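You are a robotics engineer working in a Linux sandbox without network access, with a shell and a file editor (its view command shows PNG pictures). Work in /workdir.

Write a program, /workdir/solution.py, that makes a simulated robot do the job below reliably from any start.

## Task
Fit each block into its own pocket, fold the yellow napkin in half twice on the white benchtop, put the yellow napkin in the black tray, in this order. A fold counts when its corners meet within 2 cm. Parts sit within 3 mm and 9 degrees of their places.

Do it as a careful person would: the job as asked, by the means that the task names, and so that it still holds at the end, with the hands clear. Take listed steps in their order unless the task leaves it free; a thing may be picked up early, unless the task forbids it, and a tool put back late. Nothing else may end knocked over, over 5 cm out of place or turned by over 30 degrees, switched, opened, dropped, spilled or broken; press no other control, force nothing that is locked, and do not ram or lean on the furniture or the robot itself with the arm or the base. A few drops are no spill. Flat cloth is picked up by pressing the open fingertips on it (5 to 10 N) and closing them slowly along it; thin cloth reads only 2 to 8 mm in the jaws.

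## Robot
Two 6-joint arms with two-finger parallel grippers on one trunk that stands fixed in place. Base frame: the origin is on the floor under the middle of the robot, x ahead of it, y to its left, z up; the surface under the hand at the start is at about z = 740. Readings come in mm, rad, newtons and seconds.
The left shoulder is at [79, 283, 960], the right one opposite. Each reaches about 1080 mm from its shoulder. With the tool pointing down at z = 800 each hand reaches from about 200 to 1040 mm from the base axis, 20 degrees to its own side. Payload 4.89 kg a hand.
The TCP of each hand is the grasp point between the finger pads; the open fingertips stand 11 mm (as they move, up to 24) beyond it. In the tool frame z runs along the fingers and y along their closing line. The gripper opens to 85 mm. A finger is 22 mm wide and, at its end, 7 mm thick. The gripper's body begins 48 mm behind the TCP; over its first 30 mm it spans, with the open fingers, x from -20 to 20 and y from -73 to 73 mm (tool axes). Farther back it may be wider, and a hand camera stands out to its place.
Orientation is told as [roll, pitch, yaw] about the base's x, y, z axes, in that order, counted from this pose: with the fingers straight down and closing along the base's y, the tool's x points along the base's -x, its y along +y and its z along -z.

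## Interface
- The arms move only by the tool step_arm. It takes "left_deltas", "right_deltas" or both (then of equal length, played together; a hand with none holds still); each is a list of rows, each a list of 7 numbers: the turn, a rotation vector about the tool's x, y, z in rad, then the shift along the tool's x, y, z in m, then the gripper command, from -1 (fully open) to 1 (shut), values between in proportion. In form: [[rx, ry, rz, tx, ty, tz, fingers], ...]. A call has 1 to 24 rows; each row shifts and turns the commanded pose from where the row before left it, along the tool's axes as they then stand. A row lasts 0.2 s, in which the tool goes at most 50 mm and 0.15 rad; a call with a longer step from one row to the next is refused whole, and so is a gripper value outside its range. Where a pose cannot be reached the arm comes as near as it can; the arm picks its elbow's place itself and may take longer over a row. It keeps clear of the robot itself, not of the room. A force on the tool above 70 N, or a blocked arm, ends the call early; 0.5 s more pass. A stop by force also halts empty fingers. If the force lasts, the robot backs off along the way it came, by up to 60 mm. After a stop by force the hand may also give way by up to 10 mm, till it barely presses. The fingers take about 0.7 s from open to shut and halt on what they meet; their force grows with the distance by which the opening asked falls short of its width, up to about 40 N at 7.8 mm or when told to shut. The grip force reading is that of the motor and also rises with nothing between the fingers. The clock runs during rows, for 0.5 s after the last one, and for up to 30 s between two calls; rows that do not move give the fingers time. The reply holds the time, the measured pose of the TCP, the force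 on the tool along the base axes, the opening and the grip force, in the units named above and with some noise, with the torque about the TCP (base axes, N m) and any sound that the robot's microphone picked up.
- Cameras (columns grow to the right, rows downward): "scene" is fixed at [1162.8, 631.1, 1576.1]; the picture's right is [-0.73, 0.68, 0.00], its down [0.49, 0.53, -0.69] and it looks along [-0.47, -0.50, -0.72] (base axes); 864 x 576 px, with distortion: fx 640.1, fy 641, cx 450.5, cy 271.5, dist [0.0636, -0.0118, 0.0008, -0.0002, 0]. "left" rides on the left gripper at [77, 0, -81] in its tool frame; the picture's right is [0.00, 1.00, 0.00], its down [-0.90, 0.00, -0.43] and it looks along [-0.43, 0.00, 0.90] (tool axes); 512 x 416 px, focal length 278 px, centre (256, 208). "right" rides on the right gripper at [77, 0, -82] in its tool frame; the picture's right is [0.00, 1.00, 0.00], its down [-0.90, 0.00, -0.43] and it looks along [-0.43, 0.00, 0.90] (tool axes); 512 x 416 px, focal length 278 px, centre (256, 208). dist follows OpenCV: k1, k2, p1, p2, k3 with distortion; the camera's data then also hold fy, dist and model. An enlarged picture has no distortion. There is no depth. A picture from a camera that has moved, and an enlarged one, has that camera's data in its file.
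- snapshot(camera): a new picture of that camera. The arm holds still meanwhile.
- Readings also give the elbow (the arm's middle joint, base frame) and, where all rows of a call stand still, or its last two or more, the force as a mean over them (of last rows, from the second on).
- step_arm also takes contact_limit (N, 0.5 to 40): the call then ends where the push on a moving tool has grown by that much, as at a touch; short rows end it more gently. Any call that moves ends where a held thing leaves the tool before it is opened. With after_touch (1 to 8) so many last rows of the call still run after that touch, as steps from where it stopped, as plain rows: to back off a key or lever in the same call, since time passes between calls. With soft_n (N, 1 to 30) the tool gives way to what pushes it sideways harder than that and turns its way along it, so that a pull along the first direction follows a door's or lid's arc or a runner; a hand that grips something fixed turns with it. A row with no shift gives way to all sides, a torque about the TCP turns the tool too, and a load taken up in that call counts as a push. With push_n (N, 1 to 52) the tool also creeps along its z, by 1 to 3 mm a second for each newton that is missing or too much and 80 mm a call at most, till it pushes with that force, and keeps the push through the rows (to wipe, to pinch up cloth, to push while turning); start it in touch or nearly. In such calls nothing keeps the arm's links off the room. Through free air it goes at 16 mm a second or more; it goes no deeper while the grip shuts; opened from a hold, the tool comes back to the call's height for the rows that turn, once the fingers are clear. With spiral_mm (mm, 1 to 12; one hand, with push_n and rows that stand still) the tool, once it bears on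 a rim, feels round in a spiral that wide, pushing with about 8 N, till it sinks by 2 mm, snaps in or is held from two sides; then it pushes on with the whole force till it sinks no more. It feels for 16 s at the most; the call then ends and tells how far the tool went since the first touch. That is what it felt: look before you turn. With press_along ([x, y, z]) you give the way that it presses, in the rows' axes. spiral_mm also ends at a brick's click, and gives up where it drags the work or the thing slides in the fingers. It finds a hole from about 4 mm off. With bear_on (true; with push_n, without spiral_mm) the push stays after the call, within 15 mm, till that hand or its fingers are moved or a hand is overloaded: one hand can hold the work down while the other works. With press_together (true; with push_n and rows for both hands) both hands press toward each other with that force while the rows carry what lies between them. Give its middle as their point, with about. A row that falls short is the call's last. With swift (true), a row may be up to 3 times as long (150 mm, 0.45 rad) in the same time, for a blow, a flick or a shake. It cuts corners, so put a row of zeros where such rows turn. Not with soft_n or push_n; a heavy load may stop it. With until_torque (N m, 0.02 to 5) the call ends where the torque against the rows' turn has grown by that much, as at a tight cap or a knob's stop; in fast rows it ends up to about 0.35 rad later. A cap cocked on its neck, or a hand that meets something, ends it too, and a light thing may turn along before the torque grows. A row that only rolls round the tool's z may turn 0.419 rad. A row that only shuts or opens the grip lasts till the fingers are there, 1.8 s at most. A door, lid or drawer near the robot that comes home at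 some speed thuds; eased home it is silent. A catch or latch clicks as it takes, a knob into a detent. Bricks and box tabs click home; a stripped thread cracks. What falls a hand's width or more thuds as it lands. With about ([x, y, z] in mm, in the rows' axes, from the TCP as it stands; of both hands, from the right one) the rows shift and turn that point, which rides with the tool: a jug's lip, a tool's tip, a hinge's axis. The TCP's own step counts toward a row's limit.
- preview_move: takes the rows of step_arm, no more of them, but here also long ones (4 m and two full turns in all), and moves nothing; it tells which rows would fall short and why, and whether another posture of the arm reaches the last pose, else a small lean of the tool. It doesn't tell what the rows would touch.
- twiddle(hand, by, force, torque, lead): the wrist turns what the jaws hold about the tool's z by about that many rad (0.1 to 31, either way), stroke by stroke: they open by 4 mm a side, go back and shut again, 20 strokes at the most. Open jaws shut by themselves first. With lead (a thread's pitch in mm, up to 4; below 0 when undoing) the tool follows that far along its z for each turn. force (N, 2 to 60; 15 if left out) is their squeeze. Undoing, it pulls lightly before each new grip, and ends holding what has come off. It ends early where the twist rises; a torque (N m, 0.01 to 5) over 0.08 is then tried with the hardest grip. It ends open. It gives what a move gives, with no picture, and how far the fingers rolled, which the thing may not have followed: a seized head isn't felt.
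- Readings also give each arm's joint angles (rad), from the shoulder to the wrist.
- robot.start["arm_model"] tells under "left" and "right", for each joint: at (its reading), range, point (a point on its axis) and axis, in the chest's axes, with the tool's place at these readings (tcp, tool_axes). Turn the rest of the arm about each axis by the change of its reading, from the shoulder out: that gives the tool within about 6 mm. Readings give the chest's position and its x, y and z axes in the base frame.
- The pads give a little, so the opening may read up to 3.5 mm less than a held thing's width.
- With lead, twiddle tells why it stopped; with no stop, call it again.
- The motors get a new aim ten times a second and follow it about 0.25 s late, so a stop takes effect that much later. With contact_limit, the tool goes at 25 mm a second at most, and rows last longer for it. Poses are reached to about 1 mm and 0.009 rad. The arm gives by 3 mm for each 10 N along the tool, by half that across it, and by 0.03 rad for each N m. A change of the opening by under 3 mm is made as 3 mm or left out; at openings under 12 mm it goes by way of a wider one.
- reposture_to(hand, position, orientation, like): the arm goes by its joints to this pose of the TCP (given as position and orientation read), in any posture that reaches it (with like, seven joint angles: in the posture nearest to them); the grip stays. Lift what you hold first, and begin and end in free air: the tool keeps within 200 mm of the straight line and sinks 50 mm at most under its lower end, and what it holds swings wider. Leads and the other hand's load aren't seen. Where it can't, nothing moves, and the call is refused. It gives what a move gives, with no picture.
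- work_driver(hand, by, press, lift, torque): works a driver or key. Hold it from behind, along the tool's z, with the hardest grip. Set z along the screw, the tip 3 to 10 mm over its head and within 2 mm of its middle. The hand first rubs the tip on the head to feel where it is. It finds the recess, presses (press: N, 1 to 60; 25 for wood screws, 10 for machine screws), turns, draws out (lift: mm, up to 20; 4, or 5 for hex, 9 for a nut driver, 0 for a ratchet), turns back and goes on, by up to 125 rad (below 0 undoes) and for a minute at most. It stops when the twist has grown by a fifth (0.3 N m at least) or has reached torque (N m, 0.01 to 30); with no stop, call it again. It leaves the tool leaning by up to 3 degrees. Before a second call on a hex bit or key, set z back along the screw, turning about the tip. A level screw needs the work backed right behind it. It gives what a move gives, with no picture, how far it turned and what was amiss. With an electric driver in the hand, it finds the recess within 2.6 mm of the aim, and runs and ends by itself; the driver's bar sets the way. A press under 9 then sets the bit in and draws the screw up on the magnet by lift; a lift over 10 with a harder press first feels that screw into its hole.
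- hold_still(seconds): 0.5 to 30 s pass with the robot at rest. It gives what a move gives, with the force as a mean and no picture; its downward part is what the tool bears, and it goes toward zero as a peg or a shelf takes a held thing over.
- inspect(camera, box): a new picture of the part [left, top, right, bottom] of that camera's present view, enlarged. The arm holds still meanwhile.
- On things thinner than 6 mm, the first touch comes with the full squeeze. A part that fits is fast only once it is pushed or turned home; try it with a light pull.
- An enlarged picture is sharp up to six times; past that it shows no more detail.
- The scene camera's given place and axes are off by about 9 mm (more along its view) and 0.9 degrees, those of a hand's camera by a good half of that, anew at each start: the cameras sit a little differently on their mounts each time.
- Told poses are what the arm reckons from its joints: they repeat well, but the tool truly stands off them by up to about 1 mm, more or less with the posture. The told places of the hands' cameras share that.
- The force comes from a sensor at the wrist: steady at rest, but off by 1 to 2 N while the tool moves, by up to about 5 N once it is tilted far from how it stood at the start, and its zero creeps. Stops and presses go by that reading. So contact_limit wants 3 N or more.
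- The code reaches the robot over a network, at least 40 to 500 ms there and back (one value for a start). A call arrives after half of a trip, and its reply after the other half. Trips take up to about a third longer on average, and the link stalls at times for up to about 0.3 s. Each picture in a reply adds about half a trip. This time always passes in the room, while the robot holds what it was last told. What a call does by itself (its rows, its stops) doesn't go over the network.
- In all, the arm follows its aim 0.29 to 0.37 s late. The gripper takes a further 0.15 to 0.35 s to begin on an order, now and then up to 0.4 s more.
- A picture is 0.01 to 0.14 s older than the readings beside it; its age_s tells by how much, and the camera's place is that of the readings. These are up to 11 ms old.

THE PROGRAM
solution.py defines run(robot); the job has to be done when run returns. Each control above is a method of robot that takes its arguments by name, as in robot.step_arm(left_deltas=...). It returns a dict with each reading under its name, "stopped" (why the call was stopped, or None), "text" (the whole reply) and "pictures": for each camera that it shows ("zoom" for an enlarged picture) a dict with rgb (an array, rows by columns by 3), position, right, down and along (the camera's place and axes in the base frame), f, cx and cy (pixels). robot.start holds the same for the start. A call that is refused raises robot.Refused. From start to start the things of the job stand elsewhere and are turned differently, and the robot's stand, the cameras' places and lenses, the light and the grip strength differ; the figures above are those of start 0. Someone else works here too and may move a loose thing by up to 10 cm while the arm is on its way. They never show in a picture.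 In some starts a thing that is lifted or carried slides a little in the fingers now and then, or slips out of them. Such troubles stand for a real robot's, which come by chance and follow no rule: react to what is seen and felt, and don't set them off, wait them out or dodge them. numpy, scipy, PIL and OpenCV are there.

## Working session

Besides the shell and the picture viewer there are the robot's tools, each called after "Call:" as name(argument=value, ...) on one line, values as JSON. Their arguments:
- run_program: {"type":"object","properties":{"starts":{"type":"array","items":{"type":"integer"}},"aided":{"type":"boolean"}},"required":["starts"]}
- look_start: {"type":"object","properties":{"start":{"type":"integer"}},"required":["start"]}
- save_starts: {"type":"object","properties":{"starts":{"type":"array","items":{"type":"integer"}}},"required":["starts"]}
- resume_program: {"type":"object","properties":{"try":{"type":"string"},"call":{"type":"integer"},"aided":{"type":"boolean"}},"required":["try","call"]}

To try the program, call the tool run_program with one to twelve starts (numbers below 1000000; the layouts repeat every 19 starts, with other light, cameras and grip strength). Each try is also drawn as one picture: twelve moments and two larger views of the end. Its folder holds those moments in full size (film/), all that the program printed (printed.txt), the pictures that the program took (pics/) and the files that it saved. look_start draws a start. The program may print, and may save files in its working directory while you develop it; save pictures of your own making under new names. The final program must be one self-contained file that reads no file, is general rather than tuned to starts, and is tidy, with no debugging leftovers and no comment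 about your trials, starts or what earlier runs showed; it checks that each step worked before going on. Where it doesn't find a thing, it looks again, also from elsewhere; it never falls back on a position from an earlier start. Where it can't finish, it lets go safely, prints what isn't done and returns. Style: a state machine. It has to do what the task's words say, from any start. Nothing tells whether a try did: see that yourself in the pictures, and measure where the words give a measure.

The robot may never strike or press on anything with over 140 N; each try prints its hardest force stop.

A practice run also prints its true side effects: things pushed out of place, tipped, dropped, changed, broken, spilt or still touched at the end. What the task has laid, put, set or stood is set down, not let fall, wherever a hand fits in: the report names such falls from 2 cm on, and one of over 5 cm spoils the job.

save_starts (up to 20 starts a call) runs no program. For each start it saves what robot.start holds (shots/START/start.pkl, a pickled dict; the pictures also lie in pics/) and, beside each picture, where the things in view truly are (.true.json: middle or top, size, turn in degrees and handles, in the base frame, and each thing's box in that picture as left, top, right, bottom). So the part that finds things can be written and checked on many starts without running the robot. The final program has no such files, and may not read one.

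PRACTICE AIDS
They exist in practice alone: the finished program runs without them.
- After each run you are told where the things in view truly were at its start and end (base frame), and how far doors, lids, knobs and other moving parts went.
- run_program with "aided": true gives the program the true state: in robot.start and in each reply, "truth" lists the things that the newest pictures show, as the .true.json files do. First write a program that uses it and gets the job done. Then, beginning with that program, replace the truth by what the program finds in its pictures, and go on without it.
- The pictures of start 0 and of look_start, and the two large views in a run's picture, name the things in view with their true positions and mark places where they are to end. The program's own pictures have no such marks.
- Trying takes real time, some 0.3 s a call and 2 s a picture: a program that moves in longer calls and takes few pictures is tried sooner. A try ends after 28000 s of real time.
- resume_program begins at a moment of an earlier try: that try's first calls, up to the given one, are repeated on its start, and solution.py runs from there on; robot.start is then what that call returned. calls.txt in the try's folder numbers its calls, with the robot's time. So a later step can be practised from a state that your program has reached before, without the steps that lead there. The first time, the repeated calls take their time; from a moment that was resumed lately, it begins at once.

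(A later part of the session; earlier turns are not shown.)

Call:
resume_program(try="098_start181", call=1)

```text
start 181: the program ran to its end; ended at 61 s after 26 calls; force stops 0; side effects: none; picture: runs/099_start181/film.png
truly, at the start (base frame, mm): block board middle [824.0, 242.0, 750.0], turned -87.0 degrees; square block middle [664.0, 375.0, 761.0], turned 156.0 degrees; round block middle [492.0, 573.0, 761.0], turned 29.0 degrees; hexagonal block middle [487.0, 333.0, 761.0], turned -152.0 degrees; triangular block middle [780.0, 567.0, 761.0], turned 123.0 degrees; oblong block middle [718.0, 408.0, 761.0], turned 75.0 degrees; half-round block middle [718.0, 486.0, 761.0], turned 162.0 degrees; pentagonal block middle [532.0, 443.0, 761.0], turned -132.0 degrees; oval block middle [697.0, 247.0, 761.0], turned -2.0 degrees; trapezoid block middle [593.0, 290.0, 761.0], turned -54.0 degrees; yellow napkin middle [607.0, 38.0, 762.0], its own corners [[601.0, 125.0, 741.0], [536.0, 51.0, 741.0], [648.0, -113.0, 741.0], [683.0, 112.0, 741.0]], 29% lying open; white benchtop top [775.0, 50.0, 740.0], turned -90.0 degrees; kit tray top [620.0, -285.0, 744.0], turned -90.0 degrees; black tray middle [620.0, -285.0, 755.0], turned -90.0 degrees
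truly, at the end (base frame, mm): block board middle [824.0, 242.0, 750.0], turned -87.0 degrees; square block middle [664.0, 375.0, 761.0], turned 156.0 degrees; round block middle [492.0, 573.0, 761.0], turned 29.0 degrees; hexagonal block middle [487.0, 333.0, 761.0], turned -152.0 degrees; triangular block middle [780.0, 567.0, 761.0], turned 123.0 degrees; oblong block middle [718.0, 408.0, 761.0], turned 75.0 degrees; half-round block middle [718.0, 486.0, 761.0], turned 162.0 degrees; pentagonal block middle [532.0, 443.0, 761.0], turned -132.0 degrees; oval block middle [697.0, 247.0, 761.0], turned -2.0 degrees; trapezoid block middle [593.0, 290.0, 761.0], turned -54.0 degrees; yellow napkin middle [607.0, 38.0, 762.0], its own corners [[601.0, 125.0, 741.0], [536.0, 51.0, 741.0], [648.0, -113.0, 741.0], [683.0, 112.0, 741.0]], 29% lying open; white benchtop top [775.0, 50.0, 740.0], turned -90.0 degrees; kit tray top [620.0, -285.0, 744.0], turned -90.0 degrees
jam [402.  62. 993.] [419. -22. 898.] gap -15
parted [403. 141. 992.] [420. -99. 900.] gap 125
parked
jam [ 589. -278.  951.] [331.  -0. 897.] gap -11
parted [ 589. -198.  952.] [275. -57. 898.] gap 115
parked
```

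```bash
cd /workdir && cp /tmp/final.py solution.py && python3 -m py_compile solution.py && diff /tmp/sol_098.py solution.py
```

```text
454a455,465
>     def part_arms(self):
>         """Step the hands apart, level or upward, if the arms stand so close that they may bar each other's way."""
>         for _, arm in product(range(6), self.arms):
>             room = self.arm_gap({})
>             rises = (0, 1) if arm.pose.p[2] > BENCH_Z + 100 else (1,)
>             ways = [np.array(way, float) for way in product((-1, 0, 1), (-1, 0, 1), rises) if any(way)]
>             steps = [pose for pose in (arm.pose.shifted(40 * unit(way)) for way in ways) if arm.reaches(pose)]
>             best = max(steps, key=lambda pose: self.arm_gap({arm: pose}), default=arm.pose)
>             if room < 100 and self.arm_gap({arm: best}) > room:
>                 self.move({arm: [best]})
> 
2508c2519
< SECONDS_ALLOWED = 6100.0
---
> SECONDS_ALLOWED = 24000.0
2564c2575
<         """Set down whatever is held, and lift the hands clear."""
---
>         """Set down whatever is held, and lift the hands clear of the work and of each other."""
2570a2582
>             self.rig.part_arms()
```

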